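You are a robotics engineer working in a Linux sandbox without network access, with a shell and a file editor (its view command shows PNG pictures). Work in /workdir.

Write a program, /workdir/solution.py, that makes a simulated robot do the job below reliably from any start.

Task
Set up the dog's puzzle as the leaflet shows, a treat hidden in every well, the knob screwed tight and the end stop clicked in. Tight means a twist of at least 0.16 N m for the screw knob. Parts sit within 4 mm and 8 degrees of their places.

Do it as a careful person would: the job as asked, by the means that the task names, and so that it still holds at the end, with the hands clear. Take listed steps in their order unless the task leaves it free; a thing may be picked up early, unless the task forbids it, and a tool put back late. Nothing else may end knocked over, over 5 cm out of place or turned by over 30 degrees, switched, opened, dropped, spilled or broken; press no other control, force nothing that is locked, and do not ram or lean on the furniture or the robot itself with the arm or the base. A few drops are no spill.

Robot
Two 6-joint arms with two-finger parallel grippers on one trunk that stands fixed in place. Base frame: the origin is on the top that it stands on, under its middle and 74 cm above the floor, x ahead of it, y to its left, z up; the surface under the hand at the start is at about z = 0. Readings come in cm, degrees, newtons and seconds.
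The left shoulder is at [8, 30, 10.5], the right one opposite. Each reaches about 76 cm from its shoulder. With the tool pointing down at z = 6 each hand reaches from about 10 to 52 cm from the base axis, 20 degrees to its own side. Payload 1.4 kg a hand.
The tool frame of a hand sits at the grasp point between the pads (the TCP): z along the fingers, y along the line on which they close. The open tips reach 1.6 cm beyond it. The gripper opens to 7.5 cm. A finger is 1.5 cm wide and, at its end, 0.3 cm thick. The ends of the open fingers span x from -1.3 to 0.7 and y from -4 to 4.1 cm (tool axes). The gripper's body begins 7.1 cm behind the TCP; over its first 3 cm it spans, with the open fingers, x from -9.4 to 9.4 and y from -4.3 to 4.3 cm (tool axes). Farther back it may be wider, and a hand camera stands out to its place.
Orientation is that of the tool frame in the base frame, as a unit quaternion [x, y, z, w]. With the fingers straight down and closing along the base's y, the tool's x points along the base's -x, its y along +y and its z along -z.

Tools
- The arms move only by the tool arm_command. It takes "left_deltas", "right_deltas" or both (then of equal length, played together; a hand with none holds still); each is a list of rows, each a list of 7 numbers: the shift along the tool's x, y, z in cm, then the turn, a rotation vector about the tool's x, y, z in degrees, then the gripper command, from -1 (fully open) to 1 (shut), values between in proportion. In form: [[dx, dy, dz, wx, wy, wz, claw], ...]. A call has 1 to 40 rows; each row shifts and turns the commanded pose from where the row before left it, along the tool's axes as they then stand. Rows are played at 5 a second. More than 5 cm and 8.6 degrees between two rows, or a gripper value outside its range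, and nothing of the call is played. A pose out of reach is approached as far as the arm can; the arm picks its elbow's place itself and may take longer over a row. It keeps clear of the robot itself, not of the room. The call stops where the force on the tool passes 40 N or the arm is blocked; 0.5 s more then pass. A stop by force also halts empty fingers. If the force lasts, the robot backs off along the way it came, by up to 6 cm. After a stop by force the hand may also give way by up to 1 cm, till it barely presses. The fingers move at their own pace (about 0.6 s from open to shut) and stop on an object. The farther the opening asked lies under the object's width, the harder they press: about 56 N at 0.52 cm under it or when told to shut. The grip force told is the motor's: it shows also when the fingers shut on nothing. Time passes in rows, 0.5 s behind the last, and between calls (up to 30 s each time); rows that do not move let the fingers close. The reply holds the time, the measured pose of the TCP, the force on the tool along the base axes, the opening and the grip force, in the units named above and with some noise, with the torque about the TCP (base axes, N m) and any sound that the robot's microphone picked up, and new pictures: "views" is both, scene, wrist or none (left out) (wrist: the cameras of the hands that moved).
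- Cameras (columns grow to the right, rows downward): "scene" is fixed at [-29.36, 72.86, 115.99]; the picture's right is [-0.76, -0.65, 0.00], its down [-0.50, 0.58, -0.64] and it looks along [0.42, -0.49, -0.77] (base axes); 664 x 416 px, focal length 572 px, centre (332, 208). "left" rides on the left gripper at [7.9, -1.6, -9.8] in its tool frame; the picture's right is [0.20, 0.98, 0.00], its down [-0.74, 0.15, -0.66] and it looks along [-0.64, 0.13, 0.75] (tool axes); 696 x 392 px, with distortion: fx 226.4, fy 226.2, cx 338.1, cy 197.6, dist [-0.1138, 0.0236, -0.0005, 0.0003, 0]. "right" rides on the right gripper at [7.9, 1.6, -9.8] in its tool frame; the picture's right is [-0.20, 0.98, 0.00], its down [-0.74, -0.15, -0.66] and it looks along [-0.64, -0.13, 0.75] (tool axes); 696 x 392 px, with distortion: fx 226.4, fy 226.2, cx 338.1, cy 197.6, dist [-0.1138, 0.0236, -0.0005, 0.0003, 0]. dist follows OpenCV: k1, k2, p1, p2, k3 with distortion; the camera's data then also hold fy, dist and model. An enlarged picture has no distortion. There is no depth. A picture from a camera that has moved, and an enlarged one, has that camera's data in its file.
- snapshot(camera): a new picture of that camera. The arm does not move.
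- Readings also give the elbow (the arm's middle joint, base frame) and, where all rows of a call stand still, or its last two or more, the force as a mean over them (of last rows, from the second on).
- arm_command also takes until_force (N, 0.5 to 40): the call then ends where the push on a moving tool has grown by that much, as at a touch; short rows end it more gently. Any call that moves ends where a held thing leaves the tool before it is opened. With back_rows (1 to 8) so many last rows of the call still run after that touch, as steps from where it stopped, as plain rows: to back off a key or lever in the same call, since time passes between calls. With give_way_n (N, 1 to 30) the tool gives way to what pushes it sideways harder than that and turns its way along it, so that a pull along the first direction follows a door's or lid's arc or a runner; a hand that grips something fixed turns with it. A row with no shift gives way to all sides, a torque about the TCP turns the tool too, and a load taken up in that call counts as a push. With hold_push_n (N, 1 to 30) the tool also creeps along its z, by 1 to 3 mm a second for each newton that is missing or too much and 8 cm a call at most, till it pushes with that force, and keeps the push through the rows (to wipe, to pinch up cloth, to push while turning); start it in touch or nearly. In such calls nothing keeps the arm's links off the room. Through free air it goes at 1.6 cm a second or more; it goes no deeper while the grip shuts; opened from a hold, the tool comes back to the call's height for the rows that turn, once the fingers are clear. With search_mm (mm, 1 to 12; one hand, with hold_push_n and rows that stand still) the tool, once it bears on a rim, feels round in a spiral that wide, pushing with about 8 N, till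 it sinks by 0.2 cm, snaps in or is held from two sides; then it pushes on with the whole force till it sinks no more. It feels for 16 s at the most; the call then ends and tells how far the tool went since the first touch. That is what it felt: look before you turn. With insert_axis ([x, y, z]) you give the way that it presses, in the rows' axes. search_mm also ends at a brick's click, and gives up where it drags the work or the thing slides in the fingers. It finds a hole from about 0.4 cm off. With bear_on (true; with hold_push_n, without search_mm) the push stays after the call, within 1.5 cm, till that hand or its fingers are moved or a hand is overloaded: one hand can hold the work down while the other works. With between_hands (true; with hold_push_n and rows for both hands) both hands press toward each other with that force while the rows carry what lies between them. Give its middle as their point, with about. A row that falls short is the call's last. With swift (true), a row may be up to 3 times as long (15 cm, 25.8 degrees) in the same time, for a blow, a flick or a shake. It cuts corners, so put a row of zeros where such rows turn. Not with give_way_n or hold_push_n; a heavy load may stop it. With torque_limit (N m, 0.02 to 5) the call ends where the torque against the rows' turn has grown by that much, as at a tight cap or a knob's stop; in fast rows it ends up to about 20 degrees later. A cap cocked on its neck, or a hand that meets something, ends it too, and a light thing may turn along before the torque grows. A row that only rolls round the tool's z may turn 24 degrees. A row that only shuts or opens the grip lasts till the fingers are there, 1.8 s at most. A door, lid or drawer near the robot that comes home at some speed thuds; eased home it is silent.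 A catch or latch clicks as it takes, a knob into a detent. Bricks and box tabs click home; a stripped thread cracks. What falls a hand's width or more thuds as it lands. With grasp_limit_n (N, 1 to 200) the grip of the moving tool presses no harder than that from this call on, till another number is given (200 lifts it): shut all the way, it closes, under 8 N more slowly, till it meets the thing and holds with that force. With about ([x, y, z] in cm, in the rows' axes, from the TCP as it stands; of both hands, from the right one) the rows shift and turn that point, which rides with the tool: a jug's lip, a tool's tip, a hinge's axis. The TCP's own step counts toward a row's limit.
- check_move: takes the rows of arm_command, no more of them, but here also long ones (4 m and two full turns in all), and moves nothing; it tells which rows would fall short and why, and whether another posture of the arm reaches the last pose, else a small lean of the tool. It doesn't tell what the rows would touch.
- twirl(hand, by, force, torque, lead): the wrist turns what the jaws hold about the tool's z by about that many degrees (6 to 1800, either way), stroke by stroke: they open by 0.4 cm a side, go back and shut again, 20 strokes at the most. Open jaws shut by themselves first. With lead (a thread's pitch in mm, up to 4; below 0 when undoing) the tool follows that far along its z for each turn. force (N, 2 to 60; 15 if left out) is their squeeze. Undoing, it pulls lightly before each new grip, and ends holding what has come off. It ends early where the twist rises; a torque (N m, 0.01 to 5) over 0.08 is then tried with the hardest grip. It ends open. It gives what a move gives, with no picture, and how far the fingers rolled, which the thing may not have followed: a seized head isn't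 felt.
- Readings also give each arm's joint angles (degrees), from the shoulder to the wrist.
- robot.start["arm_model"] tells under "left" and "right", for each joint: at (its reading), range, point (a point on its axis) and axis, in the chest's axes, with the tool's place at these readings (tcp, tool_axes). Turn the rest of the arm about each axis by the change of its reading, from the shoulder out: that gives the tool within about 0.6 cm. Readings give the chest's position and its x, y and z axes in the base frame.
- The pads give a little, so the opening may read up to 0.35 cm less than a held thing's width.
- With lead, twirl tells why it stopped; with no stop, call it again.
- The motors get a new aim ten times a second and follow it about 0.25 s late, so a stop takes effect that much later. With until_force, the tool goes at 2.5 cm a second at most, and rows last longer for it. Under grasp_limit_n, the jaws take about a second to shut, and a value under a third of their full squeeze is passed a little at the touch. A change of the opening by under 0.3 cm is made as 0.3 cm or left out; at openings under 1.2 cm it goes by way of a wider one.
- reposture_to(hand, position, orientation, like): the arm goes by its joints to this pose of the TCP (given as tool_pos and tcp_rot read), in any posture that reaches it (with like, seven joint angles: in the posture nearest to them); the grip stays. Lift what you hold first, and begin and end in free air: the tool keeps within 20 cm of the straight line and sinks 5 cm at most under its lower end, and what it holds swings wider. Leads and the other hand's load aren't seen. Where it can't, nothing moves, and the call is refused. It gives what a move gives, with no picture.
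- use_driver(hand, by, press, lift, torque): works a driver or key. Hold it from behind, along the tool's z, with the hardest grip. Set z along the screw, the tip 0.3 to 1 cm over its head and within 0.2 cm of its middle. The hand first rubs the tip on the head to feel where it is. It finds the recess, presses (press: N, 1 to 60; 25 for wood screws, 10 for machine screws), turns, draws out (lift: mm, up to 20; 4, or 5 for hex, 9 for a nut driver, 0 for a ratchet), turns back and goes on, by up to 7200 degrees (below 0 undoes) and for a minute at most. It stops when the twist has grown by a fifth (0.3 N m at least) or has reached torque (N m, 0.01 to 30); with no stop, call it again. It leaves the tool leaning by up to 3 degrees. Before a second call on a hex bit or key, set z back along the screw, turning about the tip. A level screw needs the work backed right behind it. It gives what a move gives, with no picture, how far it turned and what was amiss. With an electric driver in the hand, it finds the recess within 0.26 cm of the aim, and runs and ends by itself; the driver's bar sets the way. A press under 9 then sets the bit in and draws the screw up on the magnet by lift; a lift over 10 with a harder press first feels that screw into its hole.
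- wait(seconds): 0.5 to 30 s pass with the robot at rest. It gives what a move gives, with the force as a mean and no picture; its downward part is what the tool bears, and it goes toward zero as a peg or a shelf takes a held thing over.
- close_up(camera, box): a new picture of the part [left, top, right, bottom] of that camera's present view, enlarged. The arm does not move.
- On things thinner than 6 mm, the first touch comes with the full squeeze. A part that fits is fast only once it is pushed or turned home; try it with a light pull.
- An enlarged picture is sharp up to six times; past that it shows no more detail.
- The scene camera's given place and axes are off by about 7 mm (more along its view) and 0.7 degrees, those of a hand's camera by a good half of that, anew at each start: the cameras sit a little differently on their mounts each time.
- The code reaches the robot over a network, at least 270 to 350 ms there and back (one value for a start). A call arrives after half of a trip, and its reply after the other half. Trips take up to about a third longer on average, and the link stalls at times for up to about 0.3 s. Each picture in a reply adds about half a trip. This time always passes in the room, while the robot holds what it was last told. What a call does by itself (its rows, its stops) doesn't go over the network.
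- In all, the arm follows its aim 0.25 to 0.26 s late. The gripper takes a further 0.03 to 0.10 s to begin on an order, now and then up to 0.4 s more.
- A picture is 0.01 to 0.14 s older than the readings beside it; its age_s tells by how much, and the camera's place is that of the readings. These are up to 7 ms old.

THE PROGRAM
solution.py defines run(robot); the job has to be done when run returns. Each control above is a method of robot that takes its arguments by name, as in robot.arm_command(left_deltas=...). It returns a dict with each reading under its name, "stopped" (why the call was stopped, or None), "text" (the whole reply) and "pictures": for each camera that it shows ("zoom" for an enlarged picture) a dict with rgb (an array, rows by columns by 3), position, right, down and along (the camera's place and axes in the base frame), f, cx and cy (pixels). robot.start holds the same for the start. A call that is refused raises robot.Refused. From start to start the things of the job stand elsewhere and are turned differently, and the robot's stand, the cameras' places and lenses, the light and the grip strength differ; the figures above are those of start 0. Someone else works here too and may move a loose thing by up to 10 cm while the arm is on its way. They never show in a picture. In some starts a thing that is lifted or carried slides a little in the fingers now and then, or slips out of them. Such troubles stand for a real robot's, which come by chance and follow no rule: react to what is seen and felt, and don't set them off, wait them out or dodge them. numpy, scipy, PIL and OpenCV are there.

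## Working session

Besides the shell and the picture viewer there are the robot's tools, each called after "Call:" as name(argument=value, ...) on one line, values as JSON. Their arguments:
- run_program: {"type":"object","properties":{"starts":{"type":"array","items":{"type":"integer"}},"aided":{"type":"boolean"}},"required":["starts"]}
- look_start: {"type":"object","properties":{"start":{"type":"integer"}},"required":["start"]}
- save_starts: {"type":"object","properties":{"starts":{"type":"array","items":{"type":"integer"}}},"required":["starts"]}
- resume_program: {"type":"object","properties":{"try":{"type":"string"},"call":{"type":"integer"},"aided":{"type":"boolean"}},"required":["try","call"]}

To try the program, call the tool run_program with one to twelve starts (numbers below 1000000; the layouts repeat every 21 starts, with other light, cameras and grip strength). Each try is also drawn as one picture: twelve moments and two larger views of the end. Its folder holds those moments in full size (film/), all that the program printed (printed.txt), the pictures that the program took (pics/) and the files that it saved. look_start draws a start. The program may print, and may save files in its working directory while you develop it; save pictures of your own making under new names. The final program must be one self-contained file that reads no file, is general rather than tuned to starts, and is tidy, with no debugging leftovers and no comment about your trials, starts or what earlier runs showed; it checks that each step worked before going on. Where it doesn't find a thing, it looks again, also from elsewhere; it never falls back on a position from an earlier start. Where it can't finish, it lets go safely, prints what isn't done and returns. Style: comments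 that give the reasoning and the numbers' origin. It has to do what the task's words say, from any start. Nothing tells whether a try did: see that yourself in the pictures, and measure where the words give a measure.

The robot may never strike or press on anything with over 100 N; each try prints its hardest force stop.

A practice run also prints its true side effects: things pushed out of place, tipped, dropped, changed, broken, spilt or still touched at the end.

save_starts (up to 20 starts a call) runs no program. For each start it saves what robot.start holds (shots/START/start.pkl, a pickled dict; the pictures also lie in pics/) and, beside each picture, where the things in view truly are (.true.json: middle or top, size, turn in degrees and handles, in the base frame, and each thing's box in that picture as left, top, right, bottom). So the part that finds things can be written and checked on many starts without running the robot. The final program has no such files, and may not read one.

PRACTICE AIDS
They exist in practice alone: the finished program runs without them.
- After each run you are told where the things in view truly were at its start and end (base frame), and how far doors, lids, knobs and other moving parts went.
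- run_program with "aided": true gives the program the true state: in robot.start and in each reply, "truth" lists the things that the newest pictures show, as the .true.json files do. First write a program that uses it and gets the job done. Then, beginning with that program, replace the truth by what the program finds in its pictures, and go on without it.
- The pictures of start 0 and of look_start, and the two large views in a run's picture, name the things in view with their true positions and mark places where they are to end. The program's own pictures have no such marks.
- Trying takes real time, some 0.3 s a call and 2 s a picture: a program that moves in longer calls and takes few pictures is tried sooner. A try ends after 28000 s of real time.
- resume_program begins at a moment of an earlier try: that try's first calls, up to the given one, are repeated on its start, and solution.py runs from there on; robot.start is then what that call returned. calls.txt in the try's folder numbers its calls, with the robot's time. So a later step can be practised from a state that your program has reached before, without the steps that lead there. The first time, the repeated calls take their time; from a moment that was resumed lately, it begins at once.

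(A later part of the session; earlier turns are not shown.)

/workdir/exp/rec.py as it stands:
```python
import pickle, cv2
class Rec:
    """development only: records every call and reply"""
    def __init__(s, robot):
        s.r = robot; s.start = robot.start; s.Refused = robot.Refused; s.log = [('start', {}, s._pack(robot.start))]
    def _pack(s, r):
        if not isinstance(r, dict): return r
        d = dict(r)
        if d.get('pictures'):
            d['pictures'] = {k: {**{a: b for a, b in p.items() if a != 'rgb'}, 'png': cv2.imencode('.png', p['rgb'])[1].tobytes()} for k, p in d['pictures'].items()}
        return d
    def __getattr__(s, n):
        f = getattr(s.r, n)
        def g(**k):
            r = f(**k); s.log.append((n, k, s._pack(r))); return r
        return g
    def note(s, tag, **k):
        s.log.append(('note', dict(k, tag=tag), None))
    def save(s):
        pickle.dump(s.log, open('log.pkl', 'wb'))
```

View /workdir/tmp/a.png

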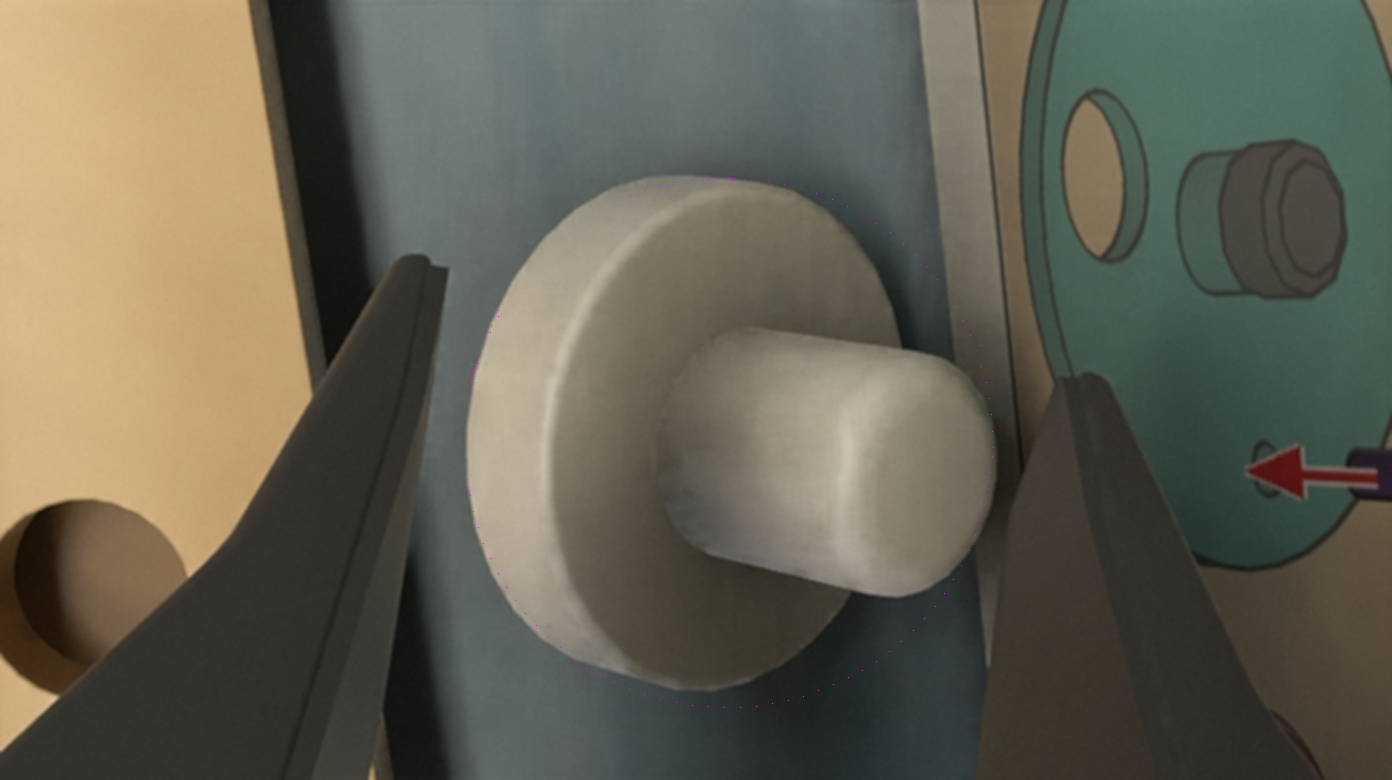

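```bash
cd /workdir; wc -l src/*.py; cat tools/build.sh; cat exp/trace.py
```

```text
   124 src/a_geom.py
   172 src/b_parts.py
   433 src/c_vision.py
   383 src/d_arm.py
   376 src/e_world.py
   324 src/f_plan.py
   594 src/g_job.py
  2406 total
#!/bin/bash
# build.sh [experiment file]: concatenates the sources (and recorder + experiment) into solution.py
cd /workdir
if [ -z "$1" ]; then cat src/*.py > solution.py; else cat src/*.py exp/rec.py "$@" > solution.py; fi
python3 -m py_compile solution.py

# ---- development only: tracing by monkeypatch ----
import time as _time, traceback as _tb, os as _os
np.set_printoptions(suppress=True, linewidth=200, precision=2)
_LOG = open('dbg.txt', 'w'); _ST = {'n': 0, 'R': None, 'job': None, 'img': 0}
def _now():
    L = _ST['R'].log if _ST['R'] else []
    t = next((r['time'] for n, k, r in L[::-1] if r and 'time' in r), 0)
    return '[%d %.0f]' % (sum(n != 'note' for n, k, r in L) - 1, t)
def log(*a): print(_now(), *a, file=_LOG, flush=True)
def _wrap(owner, name, after=None, before=None):
    f = getattr(owner, name) if owner else globals()[name]
    def g(*a, **k):
        if before: before(*a, **k)
        r = f(*a, **k)
        if after: after(r, *a, **k)
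        return r
    if owner: setattr(owner, name, g)
    else: globals()[name] = g
def _truth(part, P):
    for n, k, r in _ST['R'].log[::-1]:
        if r and r.get('truth'):
            c = [t for t in r['truth'] if part.name in t['name'] and 'centre' in t]
            if not c: return None
            m = apply(P, [0, 0, part.height / 2]); t = min(c, key=lambda t: norm(m - t['centre']))
            return (m - t['centre']).round(2), round(float(wrap(yaw_of(P) - t['yaw'], part.period)), 1) if part.period else 0, t['tilt']
def _pic(view, edges, T, tag, more=None):
    im = np.ascontiguousarray(view.rgb.astype(np.uint8))
    for e, t, c in [(edges, T, (255, 0, 255))] + (more or []):
        for u in view.pixels(apply(t, e.point)): cv2.circle(im, (int(u[0] + .5), int(u[1] + .5)), 1, c, -1)
    cv2.putText(im, _now() + tag, (4, 14), 0, .5, (255, 0, 0), 1)
    _os.makedirs('dbg', exist_ok=True); _ST['img'] += 1
    cv2.imwrite('dbg/%03d.jpg' % _ST['img'], im[..., ::-1], [cv2.IMWRITE_JPEG_QUALITY, 85]); return _ST['img']
def _after_measure(fit, view, part, P, prior, gap=None):
    n = _pic(view, part_edges(view, part, fit.T, gap), fit.T, ' %s %.2f' % (part.name, fit.share))
    if view.arm: _ST['R'].note('measure', part=PARTS.index(part), P=P, prior=prior, gap=gap, pose=view.pose, mount=view.mount, vgap=view.gap, white=view.white, T=fit.T, n=n, sunk=bool(view.sunk), board=_ST['job'].world.board)
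    log('    measure #%d' % n, part.name, '%d/%d' % (fit.count, fit.expected), 'step', to_step(inv(P) @ view.pose @ fit.T), 'z %.2f' % (view.pose @ fit.T)[2, 3], 'vs truth', _truth(part, view.pose @ fit.T))
_wrap(None, 'measure', _after_measure)
_wrap(None, 'blend', lambda r, view, fit, P, prior: log('    blend', to_step(inv(P) @ r[0]), 'surprise %.1f' % r[1]))
def _before_update(cal, predict, fit):
    log('    update %d/%d surprise %.1f' % (fit.count, fit.expected, cal.surprise(predict, fit)), to_step(inv(predict()[0]) @ fit.T))
_wrap(Calibration, 'update', before=_before_update)
_wrap(World, 'see_board', lambda r, w, v: None if r else log('    see_board', r))
_wrap(World, 'search_board', lambda r, w, v, d: log('  search_board', r, w.calibration.x[:3]))
def _things(job):
    w = job.world; log('board', w.calibration.x[:3])
    for t in sorted(w.loose, key=lambda t: t.part.name): log('   loose', t.part.name, t.pose[:3, 3].round(1), '%.0f q%.2f d%.0f' % (yaw_of(t.pose), t.quality, t.distance), 'lean %.0f' % lean_of(t.pose), 'TALL' * int(w.tall()[COARSE.index(t.middle)]))
    h = w.heights().widened[0]; _os.makedirs('dbg', exist_ok=True); _ST['img'] += 1
    im = cv2.applyColorMap(np.clip(np.sqrt(h) * 70, 0, 255).astype(np.uint8), cv2.COLORMAP_JET)
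    im[cv2.resize((~w.bare).astype(np.uint8), h.shape[::-1], interpolation=0) * (h == 0) > 0] = 90
    cv2.imwrite('dbg/%03d.jpg' % _ST['img'], im[::-1, ::-1]); log('map #%d' % _ST['img'])
_wrap(Job, 'begin', lambda r, job: _things(job))
_wrap(Planner, 'plan', lambda p, pl, thing, placing, *a: log('  plan', thing.part.name, thing.pose[:3, 3].round(1), 'tilt %.0f' % lean_of(thing.pose), p.arm and (p.arm.name, 'cost %.1f lean %.0f' % (p.cost, -np.degrees(np.arcsin((thing.pose @ p.grasp)[2, 0])))), None if p.halfway is None else (p.halfway[:2, 3], round(lean_of(p.halfway)))))
_wrap(Job, 'finish', before=lambda job, goal: log('GOAL', goal.name))
_wrap(Job, 'align', lambda r, job, arm, T, within: log('    align', (arm.tool() - T)[:3, 3]))
def _force(arm): return np.array(arm.reply.get(arm.name + '_mean force', arm.reply[arm.name + '_contact_force'])).round(0)
_wrap(Job, 'sink', lambda r, job, arm, P, foot: log('    sink to %.2f got %.2f' % (foot, r), 'off', (job.held_pose(arm) - P)[:2, 3], 'F', _force(arm), 'gap', arm.gap))
def _seat(r, job, view, goal, fit, miss):
    P = job.world.board @ goal.pose; pts = apply(P, np.vstack([ring(r_, 1.35, n=int(12 * r_) + 1) for r_ in (0, .4, .8, 1.2, 1.6)]))
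    ok = view.sees(pts) & ~view.sunk(pts); c = view.read(view.maps[goal.part.colour], view.project(pts))
    log('    SEAT', goal.name, '%d/%d' % (fit.count, fit.expected), miss, 'filled', filled(view, goal.part, P), 'disc %.2f of %d' % (c[ok].mean() if ok.any() else -1, ok.sum()))
_wrap(Job, 'trace_seat', _seat)
_wrap(Job, 'shows_seated', lambda r, job, goal: log('    shows_seated', r))
_wrap(Job, 'pass_rim', lambda r, job, arm, P, rim, misses, press: log('    RIM', arm.held.part.name, rim, 'missed', len(misses), *misses[-5:], 'IN' if r is not None else 'out', (job.held_pose(arm) - P)[:2, 3] @ job.world.board[:2, :2]))
_wrap(Planner, 'pusher', lambda r, pl, part, a, b: log('  pusher', r[0] and (r[0].name, round(yaw_of(r[1] @ pose(ry(180)))), round(180 - lean_of(r[1])))))
def _followed(r, arm, postures, **k):
    if r or k.get('until_force') or k.get('rest') == 3: log('    FOLLOW', k, 'tool', apply(inv(_ST['job'].world.board), arm.tool()[:3, 3]), _force(arm), (r or '')[:150])
_wrap(Arm, 'follow', _followed)
_wrap(Arm, 'press', lambda r, arm, q, force: log('    press', force, 'F', _force(arm), 'moved', (arm.tool() - arm.tool(q))[:3, 3], r))
_wrap(Job, 'release', before=lambda job, arm: log('    release at', apply(inv(job.world.board), job.held_pose(arm)[:3, 3]), _force(arm)))
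_wrap(Arm, 'grip', lambda r, arm, *a, **k: log('    grip', a, 'gap', arm.gap, 'force', arm.reply[arm.name + '_grasp_force']))
def _said(r, arm, reply):
    keys = set(reply) | {'pictures'}
    extra = [l for l in reply.get('text', '').split('\n') if l.strip() and l.split(':')[0].strip() not in keys and not l.startswith('stops so')]
    odd = {k: v for k, v in reply.items() if ('out of reach' in k or not k.startswith(('left', 'right', 'chest'))) and k not in ('time', 'text', 'pictures', 'truth', 'arm_model', 'stops so far') and v}
    if extra or odd: log('    SAID', odd, ' | '.join(extra)[:500])
_wrap(Arm, 'take', _said)
_wrap(Job, 'trace_stroke', lambda r, job, arm, stopped, total, foot: log('    stroke total %.0f foot %.2f' % (total, foot), 'tool', apply(inv(job.world.board), arm.tool()[:3, 3]), 'lag %.1f' % (arm.aim[5] - arm.q[5]), 'T', arm.reply[arm.name + '_torque'], 'F', _force(arm), 'gap', arm.gap, stopped))
_t0 = Job.tighten
def _tighten(arm, postures):
    r = _t0(arm, postures); log('    tighten', r, 'twist', arm.twist, 'lag %.1f' % (arm.aim[5] - arm.q[5]), 'gap', arm.gap); return r
Job.tighten = staticmethod(_tighten)
_wrap(Planner, 'viewpoint', lambda r, pl, spot: log('  viewpoint', spot, r[0] and r[0].name))
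_wrap(Job, 'recover', before=lambda job: log('  recover', job.planner.active.name, job.planner.active.gap, job.planner.active.held and job.planner.active.held.part.name))
_wrap(Setback, '__init__', before=lambda s, *a: log('SETBACK', *a))
_wrap(Job, '__init__', lambda r, job, robot: _ST.update(job=job))
_run = run
def run(robot):
    R = _ST['R'] = Rec(robot); t0 = _time.process_time()
    try: _run(R)
    except Exception: log(_tb.format_exc()); print(_tb.format_exc()[-300:])
    log('END cpu %.0f' % (_time.process_time() - t0)); R.save()
```

```bash
cd /workdir; cat src/a_geom.py src/b_parts.py
```

```text
import itertools
import re
from dataclasses import dataclass, replace
from functools import cache, cached_property, lru_cache, partial

import cv2
import numpy as np
from scipy.spatial import ConvexHull
from scipy.spatial.transform import Rotation


# ---------------------------------------------------------------------------
# Geometry. Lengths are cm, angles degrees, poses 4 x 4 matrices.
# ---------------------------------------------------------------------------

def rx(a):
    c, s = np.cos(np.radians(a)), np.sin(np.radians(a))
    return np.array([[1, 0, 0], [0, c, -s], [0, s, c]])


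def ry(a):
    c, s = np.cos(np.radians(a)), np.sin(np.radians(a))
    return np.array([[c, 0, s], [0, 1, 0], [-s, 0, c]])


def rz(a):
    c, s = np.cos(np.radians(a)), np.sin(np.radians(a))
    return np.array([[c, -s, 0], [s, c, 0], [0, 0, 1]])


def pose(R=None, p=(0, 0, 0)):
    T = np.eye(4)
    T[:3, 3] = p
    if R is not None:
        T[:3, :3] = R
    return T


def shift(x=0.0, y=0.0, z=0.0):
    return pose(None, (x, y, z))


def inv(T):
    return pose(T[:3, :3].T, -T[:3, :3].T @ T[:3, 3])


def apply(T, points):
    return np.asarray(points, float) @ T[:3, :3].T + T[:3, 3]


def from_step(x):
    """The pose of a step [shift, rotation vector], as in a row of arm_command."""
    return pose(cv2.Rodrigues(np.radians(np.asarray(x[3:6], float)))[0], x[:3])


def to_step(T):
    return np.r_[T[:3, 3], Rotation.from_matrix(T[:3, :3]).as_rotvec(degrees=True)]


def adjoint(T):
    """Carries a small step made in the frame T into the frame that T is given in."""
    R, (x, y, z) = T[:3, :3], np.radians(T[:3, 3])
    return np.block([[R, np.array([[0, -z, y], [z, 0, -x], [-y, x, 0]]) @ R],
                     [np.zeros((3, 3)), R]])


def spread(*sigmas):
    return np.diag(np.square(np.array(sigmas, float)))


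def norm(v):
    return np.linalg.norm(v, axis=-1)


def unit(v):
    return v / np.maximum(norm(v), 1e-9)[..., None]


def wrap(angle, period=360.0):
    return (angle + period / 2) % period - period / 2


def bearing(v):
    return np.degrees(np.arctan2(v[1], v[0]))


def yaw_of(T):
    return bearing(T[:2, 0])


def lean_of(T):
    return np.degrees(np.arccos(np.clip(T[2, 2], -1, 1)))


def ring(radius, z, centre=(0, 0), n=48):
    a = np.arange(n) * 2 * np.pi / n
    return np.c_[centre[0] + radius * np.cos(a), centre[1] + radius * np.sin(a), np.full(n, z)]


def turned(*profile, centre=(0, 0), n=48):
    """The corners of a convex turned piece, from its (radius, height) pairs."""
    return np.vstack([ring(r, z, centre, n) for r, z in profile])


def block(xs, ys, zs):
    return np.array(list(itertools.product(xs, ys, zs)), float)


def inside(points, piece):
    """Which points lie within a convex piece."""
    planes = ConvexHull(piece).equations
    return (points @ planes[:, :3].T + planes[:, 3]).max(1) < 0


def off_line(points, a, b):
    """The least distance of any of the points from the stretch between a and b."""
    along = np.clip((points - a) @ (b - a) / norm(b - a) ** 2, 0, 1)
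    return norm(points - a - along[:, None] * (b - a)).min()


def between(a, b, step):
    """From a to b in even steps of at most `step` in any coordinate, without a itself."""
    n = int(np.abs(b - a).max() / step) + 1
    return [a + (b - a) * (k + 1) / n for k in range(n)]


# ---------------------------------------------------------------------------
# The puzzle's measures, from fitting these shapes to close-ups (good to about 0.03 cm).
# The board's frame lies on the table under its middle, x toward the channel's open end;
# a part's frame lies under its foot.
# ---------------------------------------------------------------------------

TOP = 3.3
WELL_RADIUS, WELL_FLOOR = 2.09, 1.25
POST = np.array([-9.8, 0.0])
SHOULDER, POST_TIP, PITCH = 6.62, 7.9, 0.125
CHANNEL_Y, RAIL_TOP, LIP_TOP, CHANNEL_MOUTH = -4.7, 4.2, 4.6, 15.6
DISC_WELLS = [POST + 4.7 * rz(a)[:2, 0] for a in (90, 210, 330)]
RING_WELLS = {c: np.array([3.0 + 6.3 * i, 5.2]) for i, c in enumerate(('red', 'green', 'yellow'))}
SLIDE_WELLS = [np.array([4.0, CHANNEL_Y]), np.array([9.45, CHANNEL_Y])]
WELLS = DISC_WELLS + SLIDE_WELLS + list(RING_WELLS.values())
STOP_HOLE = np.array([14.25, CHANNEL_Y])
SMALL_HOLE = 5.5 * rz(30)[:2, 0]
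PEG_HOLE = POST + SMALL_HOLE

SLAB = block((-19, 19), (-10, 10), (0, TOP))
FITTINGS = [block((0.4, 1.27), CHANNEL_Y + np.array([-3.4, 3.4]), (TOP, LIP_TOP)),
            turned((0.6, TOP), (0.6, SHOULDER), centre=POST, n=12),
            turned((0.4, SHOULDER), (0.4, POST_TIP), centre=POST, n=12)]
for side in (-1, 1):
    FITTINGS += [block((1.27, 19), CHANNEL_Y + side * np.array([2.58, 3.4]), (TOP, RAIL_TOP)),
                 block((1.27, 12.2), CHANNEL_Y + side * np.array([1.97, 3.4]), (RAIL_TOP, LIP_TOP))]

RACK_TOP, TRAY_FLOOR, TRAY_RIM = 2.0, 0.4, 0.9


def rod(radius, foot, top, bevel=0.0, centre=(0, 0), n=48):
    """A cylinder whose upper edge is rounded by `bevel`."""
    edge = [(radius - bevel * (1 - np.cos(a)), top - bevel * (1 - np.sin(a)))
            for a in np.linspace(0, np.pi / 2, 4 if bevel else 1)]
    return turned((radius, foot), *edge, centre=centre, n=n)


@dataclass(eq=False)
class Part:
    """A kind of loose part."""

    name: str
    colour: str
    pieces: list          # convex pieces, each as its corners
    width: float          # between the pads
    tips: float           # how far above its foot the fingertips hold it
    squeeze: float        # N
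    let_go: float = 0.9   # how much the fingers open to leave it
    period: float = 0     # it looks the same after this turn; 0 if it is round
    flats: float = 0      # it can be gripped at every such turn; 0 if at any
    face: float = 0       # the height of its widest flat face, if that shows a sharp edge
    holes: tuple = ()     # radius, height and centre of each hole's upper rim
    perch: tuple = ()     # the colour of what it may lie on other than the table, and its foot's height there
    tumbles: tuple = ()   # the turns about x at which it can lie after a fall
    rights: float = 0     # let go at this tilt, it falls back on its foot: half of what would tip it
    holds: tuple = ()     # the height and the width of each place where it can be gripped along x

    def __post_init__(self):
        self.corners = np.vstack(self.pieces)
        self.height = self.corners[:, 2].max()
        self.radius = norm(self.corners[:, :2]).max()

    def resting(self, R):
        """Its pose when it is turned by R and touches the plane z = 0."""
        return pose(R, [0, 0, -(self.corners @ R[2]).min()])


# The treat is a biscuit, so it is held with less than the 7 N that dent soft food.
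TREAT = Part('treat', 'treat',
             [rod(0.51, 0, 1.35, centre=(x, y), n=20) for x in (-1.185, 1.185) for y in (-0.42, 0.42)]
             + [block((-1.185, 1.185), (-0.55, 0.55), (0, 1.35))],
             width=1.8, tips=0.6, squeeze=4, let_go=0.4, period=180, flats=180, face=1.35,
             perch=('white', TRAY_FLOOR), tumbles=(90,), rights=27, holds=((0.7, 3.4),))
STOPPERS = {c: Part(c + ' stopper', c,
                    [rod(1.95, 0, 0.6), rod(2.55, 0.62, 1.13), turned((2.3, 1.22), (0.9, 1.73)),
                     rod(0.9, 1.7, 2.73), rod(1.195, 2.73, 3.89, 0.2)],
                    width=2.4, tips=2.3, squeeze=35, face=1.13,
                    tumbles=(117,), rights=37, holds=((3.2, 2.4), (0.9, 5.1))) for c in RING_WELLS}
SLIDES = {c: Part(c + ' slide', c,
                  [block((-2.67, 2.67), (-2.47, 2.47), (0.02, 0.79)), rod(0.89, 0.79, 3.2, 0.2)],
                  width=1.8, tips=1.3, squeeze=35, period=180, face=0.79,
                  tumbles=(125,), rights=45, holds=((0.4, 5.2),)) for c in ('blue', 'orange')}
END_STOP = Part('end stop', 'white', [rod(0.7, 0, 1.05), rod(2.0, 1.05, 1.93), rod(0.9, 1.93, 3.95, 0.2)],
                width=1.8, tips=2.2, squeeze=45, face=1.93, perch=('wood', RACK_TOP - 1.05),
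                tumbles=(39, 120), rights=8, holds=((3.0, 1.8), (1.5, 4.0)))
SPACER = Part('spacer ring', 'white', [rod(1.6, 0, 0.5)], width=3.2, tips=0.08, squeeze=25, face=0.5,
              holes=((0.65, 0.5, (0, 0)),), perch=('wood', RACK_TOP))
DISC = Part('disc', 'teal', [rod(7.58, 0, 1.0, n=96), rod(1.5, 1.0, 2.8)], width=3.0, tips=1.25, squeeze=35,
            period=360, face=1.0, holes=((1.9, 1.0, (0, -4.7)), (0.59, 1.0, SMALL_HOLE), (0.65, 2.8, (0, 0))))
KNOB = Part('screw knob', 'black',
            [np.vstack([turned((1.6, 0), (1.6, 1.73), n=10), turned((0.9, 1.92), (0.1, 2.0), n=10)])],
            width=3.05, tips=0.35, squeeze=15, period=36, flats=36,
            tumbles=(90,), rights=29, holds=((1.0, 3.1),))
PEG = Part('locking peg', 'purple',
           [rod(0.485, 0, 2.52), np.vstack([ring(0.75, 2.52), rod(0.895, 2.66, 4.6, 0.15)])],
           width=1.8, tips=2.9, squeeze=35, tumbles=(90,), rights=3, holds=((3.6, 1.8),))
PARTS = [TREAT, *STOPPERS.values(), *SLIDES.values(), END_STOP, SPACER, DISC, KNOB, PEG]


@dataclass(eq=False)
class Goal:
    """Where a part belongs, in the board's frame."""

    part: Part
    spot: np.ndarray
    foot: float
    rims: tuple           # heights at which its foot can catch on the way down
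    name: str = ''
    press: float = 0.3    # how far past its seat it is led; the arm gives about 1 cm to 8 N
    force: float = 0      # N, if it has to be pressed home after that

    def __post_init__(self):
        self.name = self.name or self.part.name
        self.pose = shift(*self.spot, self.foot)
        self.hover = max(self.rims[0] + 1.5, LIP_TOP + 0.8)
        # A slide is let into the channel's open end; all else goes straight down.
        self.entry = shift(CHANNEL_MOUTH, CHANNEL_Y, TOP) if self.part in SLIDES.values() else self.pose


# In the leaflet's order. It shows the treats lying along the board.
# Deep in a well the fingers would meet its rim, so a treat drops the last 0.45 cm.
# The stoppers sit snug in their wells.
GOALS = [Goal(TREAT, well, WELL_FLOOR, (TOP,), f'treat in well {k + 1}', -0.45) for k, well in enumerate(WELLS)]
GOALS += [Goal(STOPPERS[colour], well, TOP - 0.6, (TOP,), press=2.0, force=15) for colour, well in RING_WELLS.items()]
GOALS += [Goal(part, well, TOP, (RAIL_TOP,)) for part, well in zip(SLIDES.values(), SLIDE_WELLS)]
GOALS += [Goal(END_STOP, STOP_HOLE, TOP - 1.05, (TOP,), force=30),
          Goal(SPACER, POST, TOP, (POST_TIP, SHOULDER)),
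          Goal(DISC, POST, TOP + 0.5, (POST_TIP, SHOULDER)),
          Goal(KNOB, POST, SHOULDER, (POST_TIP,)),
          Goal(PEG, PEG_HOLE, TOP - 1.0, (TOP + 1.5, TOP), press=0.8)]


# ---------------------------------------------------------------------------
# The hand's measures in the tool frame, likewise from pictures.
# ---------------------------------------------------------------------------

TIP, FINGER_FRONT = 1.6, 0.7
PADS = np.array([-0.1, 0, 0.9])   # the middle of the stretch that grips
# A finger is a wedge. Its sections: z, x of the back edge, and thickness at the front.
FINGER = [(TIP, -0.39, 0.28), (0.6, -1.3, 0.456), (-1.13, -2.88, 0.75), (-5.25, -5.4, 2.45), (-6.1, -5.4, 2.45)]


def fingers(gap):
    pieces = []
    for side in (-1, 1):
        cuts = [np.array([[back, 0, z], [back, 0.65 * thick, z], [FINGER_FRONT, 0, z], [FINGER_FRONT, thick, z]])
                for z, back, thick in FINGER]
        pieces += [(np.vstack(pair) + [0, gap / 2, 0]) * [1, side, 1] for pair in zip(cuts, cuts[1:])]
    return pieces


@cache
def finger_edges(gap):
    """Points a millimetre apart on the fingers' long edges."""
    return np.vstack([between(piece[k], piece[k + 4], 0.1) for piece in fingers(gap) for k in range(4)])


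def hand_body(gap):
    """The gripper's plate and motor, and the carriages that the fingers ride on."""
    return [block((-9.4, 0.9), (-4.8, 4.8), (-9, -6.9)), turned((3, -9), (3, -16), centre=(-4.4, 0), n=12),
            *(block((-9.6, 0.9), (side * gap / 2, side * (gap / 2 + 2.7)), (-8, -5.9)) for side in (-1, 1))]


# The mast between the arms: a round foot, a joint, and a pole that leans back by 20 degrees.
# The robot's guard hardly keeps the hands off it, so joint and pole have 0.7 cm added.
MAST = [rod(5.4, 0, 4), rod(4.9, 4, 10.5)]
MAST += [np.vstack([ring(3.3, z + 5, (0.5 - 0.33 * (z - 11), 0)), ring(3.3, z + 5, (-15, 0))])
         for z in range(10, 45, 5)]
# The plates under the mast and the arms, each as its middle and half its size.
PLATES = [((0, 0), (5.4, 5.4)), ((4.8, 30), (3.6, 10)), ((4.8, -30), (3.6, 10))]
```

```bash
cd /workdir; cat src/c_vision.py
```

```text
# ---------------------------------------------------------------------------
# Seeing: colours, outlines, and fitting a shape's pose to a picture's edges.
# ---------------------------------------------------------------------------

# Each colour as log(R/G), log(B/G) and log(G), all relative to the table top,
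# which takes out a camera's gain and cast; then how far it scatters along its
# hue's ray, across it and in brightness.
COLOURS = {
    'table': (0.00, 0.00, -0.05, 0.07, 0.07, 0.30),
    'white': (0.16, -0.13, 0.30, 0.07, 0.06, 0.20),
    'black': (0.10, -0.07, -1.30, 0.12, 0.10, 0.35),
    'wood': (0.32, -0.39, 0.00, 0.10, 0.06, 0.45),
    'shade': (0.43, -0.53, -0.75, 0.08, 0.06, 0.35),
    'treat': (0.60, -0.68, -0.45, 0.11, 0.06, 0.40),
    'orange': (0.78, -1.07, -0.35, 0.20, 0.08, 0.45),
    'yellow': (0.36, -1.20, 0.00, 0.28, 0.08, 0.45),
    'red': (1.08, -0.18, -0.85, 0.22, 0.09, 0.50),
    'green': (-0.55, -0.55, -0.30, 0.18, 0.08, 0.45),
    'teal': (-0.68, -0.11, -0.20, 0.20, 0.07, 0.45),
    'blue': (-0.41, 0.43, -0.60, 0.13, 0.08, 0.45),
    'purple': (0.44, 0.57, -0.90, 0.16, 0.09, 0.50),
}
GREY = (0.16, -0.16, -0.30, 0.06, 0.05, 0.22)   # white in the shade


class View:
    """A picture with its camera. `told` is the camera's pose as the robot gives it, `pose` the
    best estimate; `blocked` are the pieces (camera frame) of the hand that stand in the way."""

    def __init__(self, picture, white=None):
        self.rgb = picture['rgb'].astype(np.float32)
        self.size = np.array(self.rgb.shape[1::-1])
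        self.focal = np.array([picture['f'], picture.get('fy', picture['f'])])
        self.centre = np.array([picture['cx'], picture['cy']]) - 0.5
        self.dist = np.array(picture.get('dist', np.zeros(5)), float)
        axes = np.array([picture['right'], picture['down'], picture['along']], float).T
        self.told = pose(Rotation.from_matrix(axes).as_matrix(), picture['position'])
        self.pose = self.told
        self.white = self.table_colour() if white is None else white
        self.zoom = self.focal[0] / 226
        self.arm = None
        self.blocked = []
        self.sunk = None   # tells which points (base frame) the board hides

    def pixels(self, P):
        """Pixels of points in the camera's frame; far outside for points behind it."""
        z = np.maximum(P[..., 2], 1e-3)
        x, y = np.clip(P[..., 0] / z, -9, 9), np.clip(P[..., 1] / z, -9, 9)
        k1, k2, p1, p2, _ = self.dist
        r = x * x + y * y
        gain = 1 + r * (k1 + r * k2)
        xy = np.stack([x * gain + 2 * p1 * x * y + p2 * (r + 2 * x * x),
                       y * gain + 2 * p2 * x * y + p1 * (r + 2 * y * y)], -1)
        return xy * self.focal + self.centre

    def project(self, P):
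        return self.pixels(apply(inv(self.pose), P))

    def rays(self, uv):
        """Directions in the camera's frame, with z = 1."""
        uv = np.asarray(uv, float)
        ray = np.concatenate([(uv - self.centre) / self.focal, np.ones(uv.shape[:-1] + (1,))], -1)
        for _ in range(25 if self.dist.any() else 0):
            ray[..., :2] += 0.8 * (uv - self.pixels(ray)) / self.focal
        return ray

    def at_height(self, uv, z):
        d = self.rays(uv) @ self.pose[:3, :3].T
        return self.pose[:3, 3] + d * ((z - self.pose[2, 3]) / np.minimum(d[..., 2:], -1e-3))

    def shows(self, uv, margin=3):
        return ((uv >= margin) & (uv <= self.size - 1 - margin)).all(-1)

    @staticmethod
    def read(image, uv):
        uv = uv.astype(np.float32)
        flat = uv.reshape(-1, uv.shape[-2], 2)
        out = cv2.remap(image, flat, None, cv2.INTER_LINEAR, borderMode=cv2.BORDER_REPLICATE)
        return out.reshape(uv.shape[:-1] + image.shape[2:])

    def table_colour(self):
        """The bluish half of the brighter pixels where the table should be."""
        x, y = np.meshgrid(np.arange(0, 55.0), np.arange(-60, 60.0))
        uv = self.project(np.c_[x.ravel(), y.ravel(), np.zeros(x.size)])
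        uv = uv[self.shows(uv)].astype(int)
        rgb = self.rgb[uv[:, 1], uv[:, 0]] + 4
        rgb = rgb[rgb[:, 1] > np.percentile(rgb[:, 1], 30)]
        blueness = rgb[:, 2] / rgb[:, 0]
        return np.median(rgb[blueness >= np.percentile(blueness, 55)], 0)

    @property
    @lru_cache(maxsize=2)   # they take up 15 MB a picture
    def maps(self):
        """How well each pixel goes with each colour (0 to 1); 'dark' is falling log brightness."""
        log = np.log((cv2.GaussianBlur(self.rgb, (0, 0), 0.7) + 4) / self.white.astype(np.float32))
        a, b, g = log[..., 0] - log[..., 1], log[..., 2] - log[..., 1], log[..., 1]

        def score(ca, cb, cg, along, across, bright):
            ua, ub = map(float, unit(np.array([ca + 1e-6, cb])))
            d = ((((a - ca) * ua + (b - cb) * ub) / along) ** 2
                 + (((a - ca) * ub - (b - cb) * ua) / across) ** 2 + ((g - cg) / bright) ** 2)
            return (1 + d / 8) ** -4

        scores, grey = {name: score(*colour) for name, colour in COLOURS.items()}, score(*GREY)
        total = sum(scores.values()) + 1e-5
        maps = {name: one / total for name, one in scores.items()}
        maps['pale'] = (scores['white'] + grey) / (total + grey)
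        maps['wood'] += maps.pop('shade')
        maps['warm'] = maps['orange'] + maps['treat']
        maps['bright'] = 1.5 * g + 0.5 * (a + b)
        maps['dark'] = -maps['bright']
        return maps

    @cached_property
    def free(self):
        """The pixels that the hand leaves free, worked out for every third one."""
        grid = np.stack(np.meshgrid(*(np.arange(1.0, n, 3) for n in self.size)), -1)
        hidden = covered(self.rays(grid.reshape(-1, 2)), self.blocked, 0.015).reshape(grid.shape[:2])
        return cv2.resize(hidden.astype(np.uint8), tuple(self.size), interpolation=cv2.INTER_NEAREST) == 0

    def sees(self, P, margin=3):
        """Which of these points (base frame) are in the picture and not behind the hand."""
        uv = self.project(P)
        u, v = np.moveaxis(np.clip(uv, 0, self.size - 1).astype(int), -1, 0)
        return self.shows(uv, margin) & self.free[v, u]


def flat(P):
    return P[:, :2] / np.maximum(P[:, 2:], 0.05)


def hull(P):
    """Indices of the corners that outline a convex piece (camera frame), anticlockwise."""
    return cv2.convexHull(flat(P).astype(np.float32), returnPoints=False).ravel()


def covered(points, pieces, margin=0.0):
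    """Which points appear within the outline of one of the pieces (all in the camera's frame)."""
    xy, out = flat(points), np.zeros(len(points), bool)
    for piece in pieces:
        if piece[:, 2].max() < 0.5:
            continue
        corners = flat(piece)[hull(piece)]
        if len(corners) > 2:
            along = unit(np.roll(corners, -1, 0) - corners)
            normal = np.c_[along[:, 1], -along[:, 0]]
            out |= ((xy @ normal.T - (corners * normal).sum(1)).max(1) < margin)
    return out


class Edges:
    """Samples on a shape's edges: each has a point, a direction along the edge, one that
    leads out of its colour, and that colour's name. A wall mirrors the ground and may lose its
    colour, so at the edges of a wall any step in the picture counts."""

    def __init__(self, point=(), along=(), out=(), colour=(), wall=False):
        self.point, self.along, self.out = (np.reshape(a, (-1, 3)) for a in (point, along, out))
        self.colour = np.broadcast_to(np.asarray(colour, 'U8'), len(self.point))
        self.wall = np.broadcast_to(wall, len(self.point))

    def __add__(self, other):
        return Edges(*(np.concatenate([a, b]) for a, b in zip(vars(self).values(), vars(other).values())))

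    def __getitem__(self, keep):
        return Edges(*(a[keep] for a in vars(self).values()))

    def __len__(self):
        return len(self.point)


def circle_edges(radius, z, centre, colour, n=40):
    out = ring(1.0, 0.0, n=n)
    return Edges(ring(radius, z, centre, n), np.cross([0, 0, 1.0], out), out, colour)


def line_edges(a, b, out, colour, step=0.6):
    a, b = np.array(a, float), np.array(b, float)
    n = max(int(norm(b - a) / step), 1)
    points = a + (b - a) * ((np.arange(n) + 0.5) / n)[:, None]
    return Edges(points, np.tile(unit(b - a), (n, 1)), np.tile(out, (n, 1)), colour)


def outline(pieces, T, colour, step=0.2):
    """The silhouette of a solid made of convex pieces, with T its pose in the camera's frame."""
    seen = [apply(T, piece) for piece in pieces]
    eye = inv(T)[:3, 3]
    edges = Edges()
    for i, piece in enumerate(pieces):
        corners = piece[hull(seen[i])]
        sides = np.roll(corners, -1, 0) - corners
        ends = np.cumsum(norm(sides))
        s = np.arange(step / 2, ends[-1], step)
        k = np.searchsorted(ends, s)
        along = unit(sides[k])
        points = corners[k] + sides[k] - along * (ends[k] - s)[:, None]
        found = Edges(points, along, unit(np.cross(along, points - eye)), colour)
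        edges = edges + found[~covered(apply(T, points), seen[:i] + seen[i + 1:], 0.002)]
    return edges


def edge_pixels(view, edges, T):
    """Where the samples fall in the picture, and the edges' outward normals there."""
    uv = view.pixels(apply(T, edges.point))
    along = unit(view.pixels(apply(T, edges.point + 0.01 * edges.along)) - uv)
    normal = np.c_[along[:, 1], -along[:, 0]]
    out = view.pixels(apply(T, edges.point + 0.01 * edges.out)) - uv
    return uv, normal * np.where((out * normal).sum(1) < 0, -1, 1)[:, None]


def find_edges(view, edges, uv, normal, reach):
    """How far along each normal the edge really lies (pixels), and whether there is one.

    The colour map says which edge it is; the peak of the plain RGB gradient beside it says
    where, since a threshold on blurred colours would lie off the true edge."""
    t = np.arange(-reach - 4, reach + 4.1, 0.5)
    line = uv[:, None] + normal[:, None] * t[None, :, None]
    side = np.c_[normal[:, 1], -normal[:, 0]][:, None]
    rgb = sum(view.read(view.rgb, line + k * side) for k in (-1, 0, 1)) / 3
    slope, drop = np.zeros((2, *line.shape[:2]))
    slope[:, 2:-2] = norm(rgb[:, 4:] - rgb[:, :-4] + rgb[:, 3:-1] - rgb[:, 1:-3])
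    for name in np.unique(edges.colour):
        member = view.read(view.maps[name], line[edges.colour == name])
        drop[edges.colour == name, 6:-6] = np.minimum(member[:, :-12] - member[:, 12:], 1)
    drop[edges.wall] = 0.7 + 0.3 * drop[edges.wall]
    peak = (slope >= np.roll(slope, 1, 1)) & (slope > np.roll(slope, -1, 1))
    peak &= (drop > 0.25) & (slope > 8) & (np.abs(t) <= reach)
    score = peak * drop * np.sqrt(slope) * np.exp(-0.7 * (t / reach) ** 2)
    k, rows = np.clip(score.argmax(1), 1, len(t) - 2), np.arange(len(uv))
    a, b, c = slope[rows, k - 1], slope[rows, k], slope[rows, k + 1]
    offset = t[k] + 0.25 * (a - c) / np.minimum(a - 2 * b + c, -1e-6)
    good = score[rows, k] > 0
    return np.where(good, offset, 0.0), good


def pixel_jacobian(view, points, normal, T):
    """How the samples move along their normals with a small step of the shape."""
    P = apply(T, points)
    uv = view.pixels(P)
    g = np.stack([((view.pixels(P + 1e-3 * T[:3, i]) - uv) * normal).sum(1) for i in range(3)], 1) * 1e3
    return np.c_[g, np.radians(np.cross(points, g))]


@dataclass
class Fit:
    """A shape's pose in the camera's frame."""

    T: np.ndarray
    information: np.ndarray = None  # what the picture alone knows of it, in the shape's frame
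    count: int = 0                  # edge samples that the picture bears out
    share: float = 0.0              # their share of
    expected: int = 0               # those that should show


def coarse_pose(view, edges_of, T, prior):
    """Search the prior's range for the pose whose edges part the colours best: ever narrower
    rounds of random poses, each drawn round the best of the round before."""
    rng = np.random.default_rng(0)
    mean, cov, precision = np.zeros(6), prior * 1.5, np.linalg.inv(prior)
    for width, count in ((5, 2500), (4, 800), (3, 500), (2, 400)):
        at = T @ from_step(mean)
        edges = edges_of(at)
        edges = edges[view.shows(view.pixels(apply(at, edges.point)), -20)]
        edges = edges[rng.permutation(len(edges))[:200]]
        if len(edges) < 8:
            break
        normal = edge_pixels(view, edges, at)[1] * width * view.zoom ** 0.5
        steps = rng.multivariate_normal(mean, cov, count)
        R = Rotation.from_rotvec(steps[:, 3:], degrees=True).as_matrix()
        uv = view.pixels(apply(T, edges.point @ R.transpose(0, 2, 1) + steps[:, None, :3]))
        def step_in(image, k):
            return view.read(image, uv[:, k] - normal[k]) - view.read(image, uv[:, k] + normal[k])

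        drop = np.zeros(uv.shape[:2], np.float32)
        for name in np.unique(edges.colour):
            drop[:, edges.colour == name] = step_in(view.maps[name], edges.colour == name)
        if edges.wall.any():
            drop[:, edges.wall] = 0.8 * np.tanh(norm(step_in(view.rgb, edges.wall)) / 30)
        score = (np.clip(drop, -0.5, 1) * view.shows(uv, 0)).mean(1)
        score -= 0.002 * ((steps @ precision) * steps).sum(1)
        best = steps[np.argsort(-score)[:20]]
        mean = best[0]
        cov = 0.5 * np.cov(best.T) + 0.03 * cov
    return T @ from_step(mean)


def fit_pose(view, edges_of, T0, prior, T=None, reaches=(8, 5, 3, 2)):
    """Robust least squares on the edges, held to T0 by the covariance `prior`."""
    T = T0 if T is None else T
    precision = np.linalg.inv(prior)
    fit = Fit(T)
    for reach in reaches:
        edges = edges_of(T)
        edges = edges[view.shows(view.pixels(apply(T, edges.point)), 5)]
        if len(edges) < 8:
            return Fit(T)
        uv, normal = edge_pixels(view, edges, T)
        offset, good = find_edges(view, edges, uv, normal, reach)
        target = uv + normal * offset[:, None]
        # Neighbouring samples share their errors, so together they count as 40 of 0.5 px.
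        worth = min(1.0, 40 / len(edges)) / 0.5 ** 2
        for _ in range(4):
            miss = ((target - view.pixels(apply(T, edges.point))) * normal).sum(1)
            weight = worth * good / (1 + (miss / (0.3 * reach)) ** 2) ** 2
            J = pixel_jacobian(view, edges.point, normal, T)
            information = J.T @ (J * weight[:, None])
            pull = J.T @ (weight * miss) - precision @ to_step(inv(T0) @ T)
            T = T @ from_step(np.linalg.solve(information + precision, pull))
        near = good & (np.abs(miss) < view.zoom ** 0.5)
        fit = Fit(T, information, int(near.sum()), float(near.mean()), len(edges))
    return fit


def part_edges(view, part, T, gap=None):
    """The edges of a part that the hand doesn't hide; `gap` is the opening that holds it."""
    # The table is black, too, in deep shade; it is still brighter than a black part.
    # A sheen gives orange the treats' colour.
    colour = {'black': 'dark', 'orange': 'warm', 'white': 'pale'}.get(part.colour, part.colour)
    edges = outline(part.pieces, T, colour, part.radius / 16)
    eye = inv(T)[:3, 3]
    if part.face and eye[2] > part.height:
        # The walls under its main face that are turned to the camera have an upper edge too.
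        faces = [piece[np.isclose(piece[:, 2], part.face)] for piece in part.pieces
                 if np.isclose(piece[:, 2].max(), part.face)]
        taller = [apply(T, piece) for piece in part.pieces if piece[:, 2].max() > part.face + 0.01]
        crease = outline(faces, T, colour, part.radius / 16)
        edges += crease[(crease.out[:, 2] < 0) & ~covered(apply(T, crease.point), taller, 0.01)]
        edges.wall = (edges.point[:, 2] < part.face + 0.01) & (edges.out[:, 2] < 0.02)
        # The two edges of a wall that shows less than 6 pixels high can't be told apart.
        high = -edges.out[:, 2] * min(part.face, 1.0) * view.focal[0] / norm(eye)
        edges = edges[~(edges.wall & (high > 1.5) & (high < 6))]
        edges.wall = edges.wall | (part is SPACER)   # it is steel, and mirrors on all sides
    for radius, z, centre in part.holes if eye[2] > part.height else ():
        # Over a hole's near rim one sees what lies beneath, under its far rim its darker wall.
        rim = circle_edges(radius, z, centre, part.colour, int(20 * radius) + 12)
        rim.out = -rim.out
        through = (((eye - rim.point) * rim.out).sum(1) < 0) & (radius > z)
        rim.colour = np.where(through, part.colour, 'bright')
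        taller = [apply(T, piece) for piece in part.pieces if piece[:, 2].max() > z]
        edges = edges + rim[~covered(apply(T, rim.point), taller, 0.01)]
    P = apply(T, edges.point)
    hidden = covered(P, view.blocked, 0.008)
    if gap is not None and part.colour != 'black':
        # What is held shows in front of a finger where the ray passes between the two.
        camera, held = view.mount[:3, 3], apply(view.mount, P)
        at_front = np.clip((camera[0] - FINGER_FRONT) / (camera[0] - held[:, 0]), 0, 1)
        passing = camera[1] + (held[:, 1] - camera[1]) * at_front
        hidden &= np.maximum(np.abs(passing), np.abs(held[:, 1])) > gap / 2 - 0.1
    if view.sunk:
        hidden |= view.sunk(apply(view.pose, P))
    return edges[~hidden]


def sketch(view, part, T, window):
    """A part's silhouette in a window of the picture."""
    rows, columns = window
    mask = np.zeros((rows.stop - rows.start, columns.stop - columns.start), np.uint8)
    shapes = [(piece, 1) for piece in part.pieces]
    shapes += [(ring(0.85 * radius, z, centre, 16), 0) for radius, z, centre in part.holes if radius > z]
    for corners, value in shapes:
        uv = np.clip(view.pixels(apply(T, corners)) - [columns.start, rows.start], -2000, 2000)
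        cv2.fillConvexPoly(mask, cv2.convexHull((uv * 8).astype(np.int32)), value, shift=3)
    return mask > 0


def window_round(view, uv, pad):
    low = np.clip(uv.min(0) - pad, 0, view.size - 1).astype(int)
    high = np.clip(uv.max(0) + pad, low + 1, view.size).astype(int)
    return slice(low[1], high[1]), slice(low[0], high[0])


def filled(view, part, P):
    """How much of a part's silhouette at the pose P has its colour; None if too little shows."""
    if view.sees(apply(P, part.corners)).mean() < 0.6:
        return None
    window = window_round(view, view.project(apply(P, part.corners)), 2)
    drawn = sketch(view, part, inv(view.pose) @ P, window) & view.free[window]
    return view.maps[part.colour][window][drawn].mean() if drawn.any() else None


def grown(view, core, window):
    """Blur mixes a thing's rim into other colours. This is its blob out to where the mix is even,
    and the band round it."""
    rgb = view.rgb[window]
    near, far = (cv2.dilate(core.astype(np.uint8), np.ones((n, n), np.uint8)) > 0 for n in (5, 11))
    inner, outer = (cv2.GaussianBlur(rgb * m, (0, 0), 2.5) / (cv2.GaussianBlur(m, (0, 0), 2.5)[..., None] + 1e-6)
                    for m in (core[..., None].astype(np.float32), (~near)[..., None].astype(np.float32)))
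    free = view.free[window]
    return (core | near & (norm(rgb - inner) < norm(rgb - outer))) & free, far & ~near & free


def match_blob(view, part, blob, window, P):
    """Shift a part over the table till its silhouette lies on a blob; its pose and the overlap."""
    corner = np.array([window[1].start, window[0].start])
    middle = apply(P, part.corners.mean(0))[2]
    want = view.at_height(np.argwhere(blob).mean(0)[::-1] + corner, middle)
    for last in (False, False, True):
        whole = sketch(view, part, inv(view.pose) @ P, window)
        drawn = whole & view.free[window]
        if not drawn.any():
            return P, 0.0
        if not last:
            P = shift(*want - view.at_height(np.argwhere(drawn).mean(0)[::-1] + corner, middle)) @ P
    showing = view.sees(apply(P, part.corners), 0).mean()
    return P, (drawn & blob).sum() / (drawn | blob).sum() * min(1.0, 0.3 + showing)


def measure(view, part, P, prior, gap=None):
    """Fit a part that lies near the pose P (base frame)."""
    edges_of = partial(part_edges, view, part, gap=gap)
    T = inv(view.pose) @ P
    # A wide search can mistake one rim for another, so narrow ones have their say first.
    fit = Fit(T)
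    for width in (0, 0.1, 0.35, 1.0):
        start = coarse_pose(view, edges_of, T, prior * width ** 2) if width else T
        fit = max(fit, fit_pose(view, edges_of, T, prior, start, (6, 4, 3, 2)), key=lambda f: f.count * f.share)
        if width and fit.share > 0.88:
            break
    if fit.count:
        # Its distance is judged by its size, which is known to about 1 %.
        eye = inv(fit.T)[:3, 3]
        doubt = spread(0.01, 0.01, 0.01, 1, 1, 0.3)
        doubt[:3, :3] += np.outer(eye, eye) * 0.01 ** 2
        fit.information = np.linalg.solve(np.eye(6) + fit.information @ doubt, fit.information)
    return fit


def blend(view, fit, P, prior):
    """The likeliest pose given a fit and the belief (P, prior), and how far the two disagree,
    as a squared Mahalanobis distance."""
    miss = to_step(inv(P) @ view.pose @ fit.T)
    pull = np.linalg.solve(np.eye(6) + fit.information @ prior, fit.information @ miss)
    return P @ from_step(prior @ pull), miss @ pull
```

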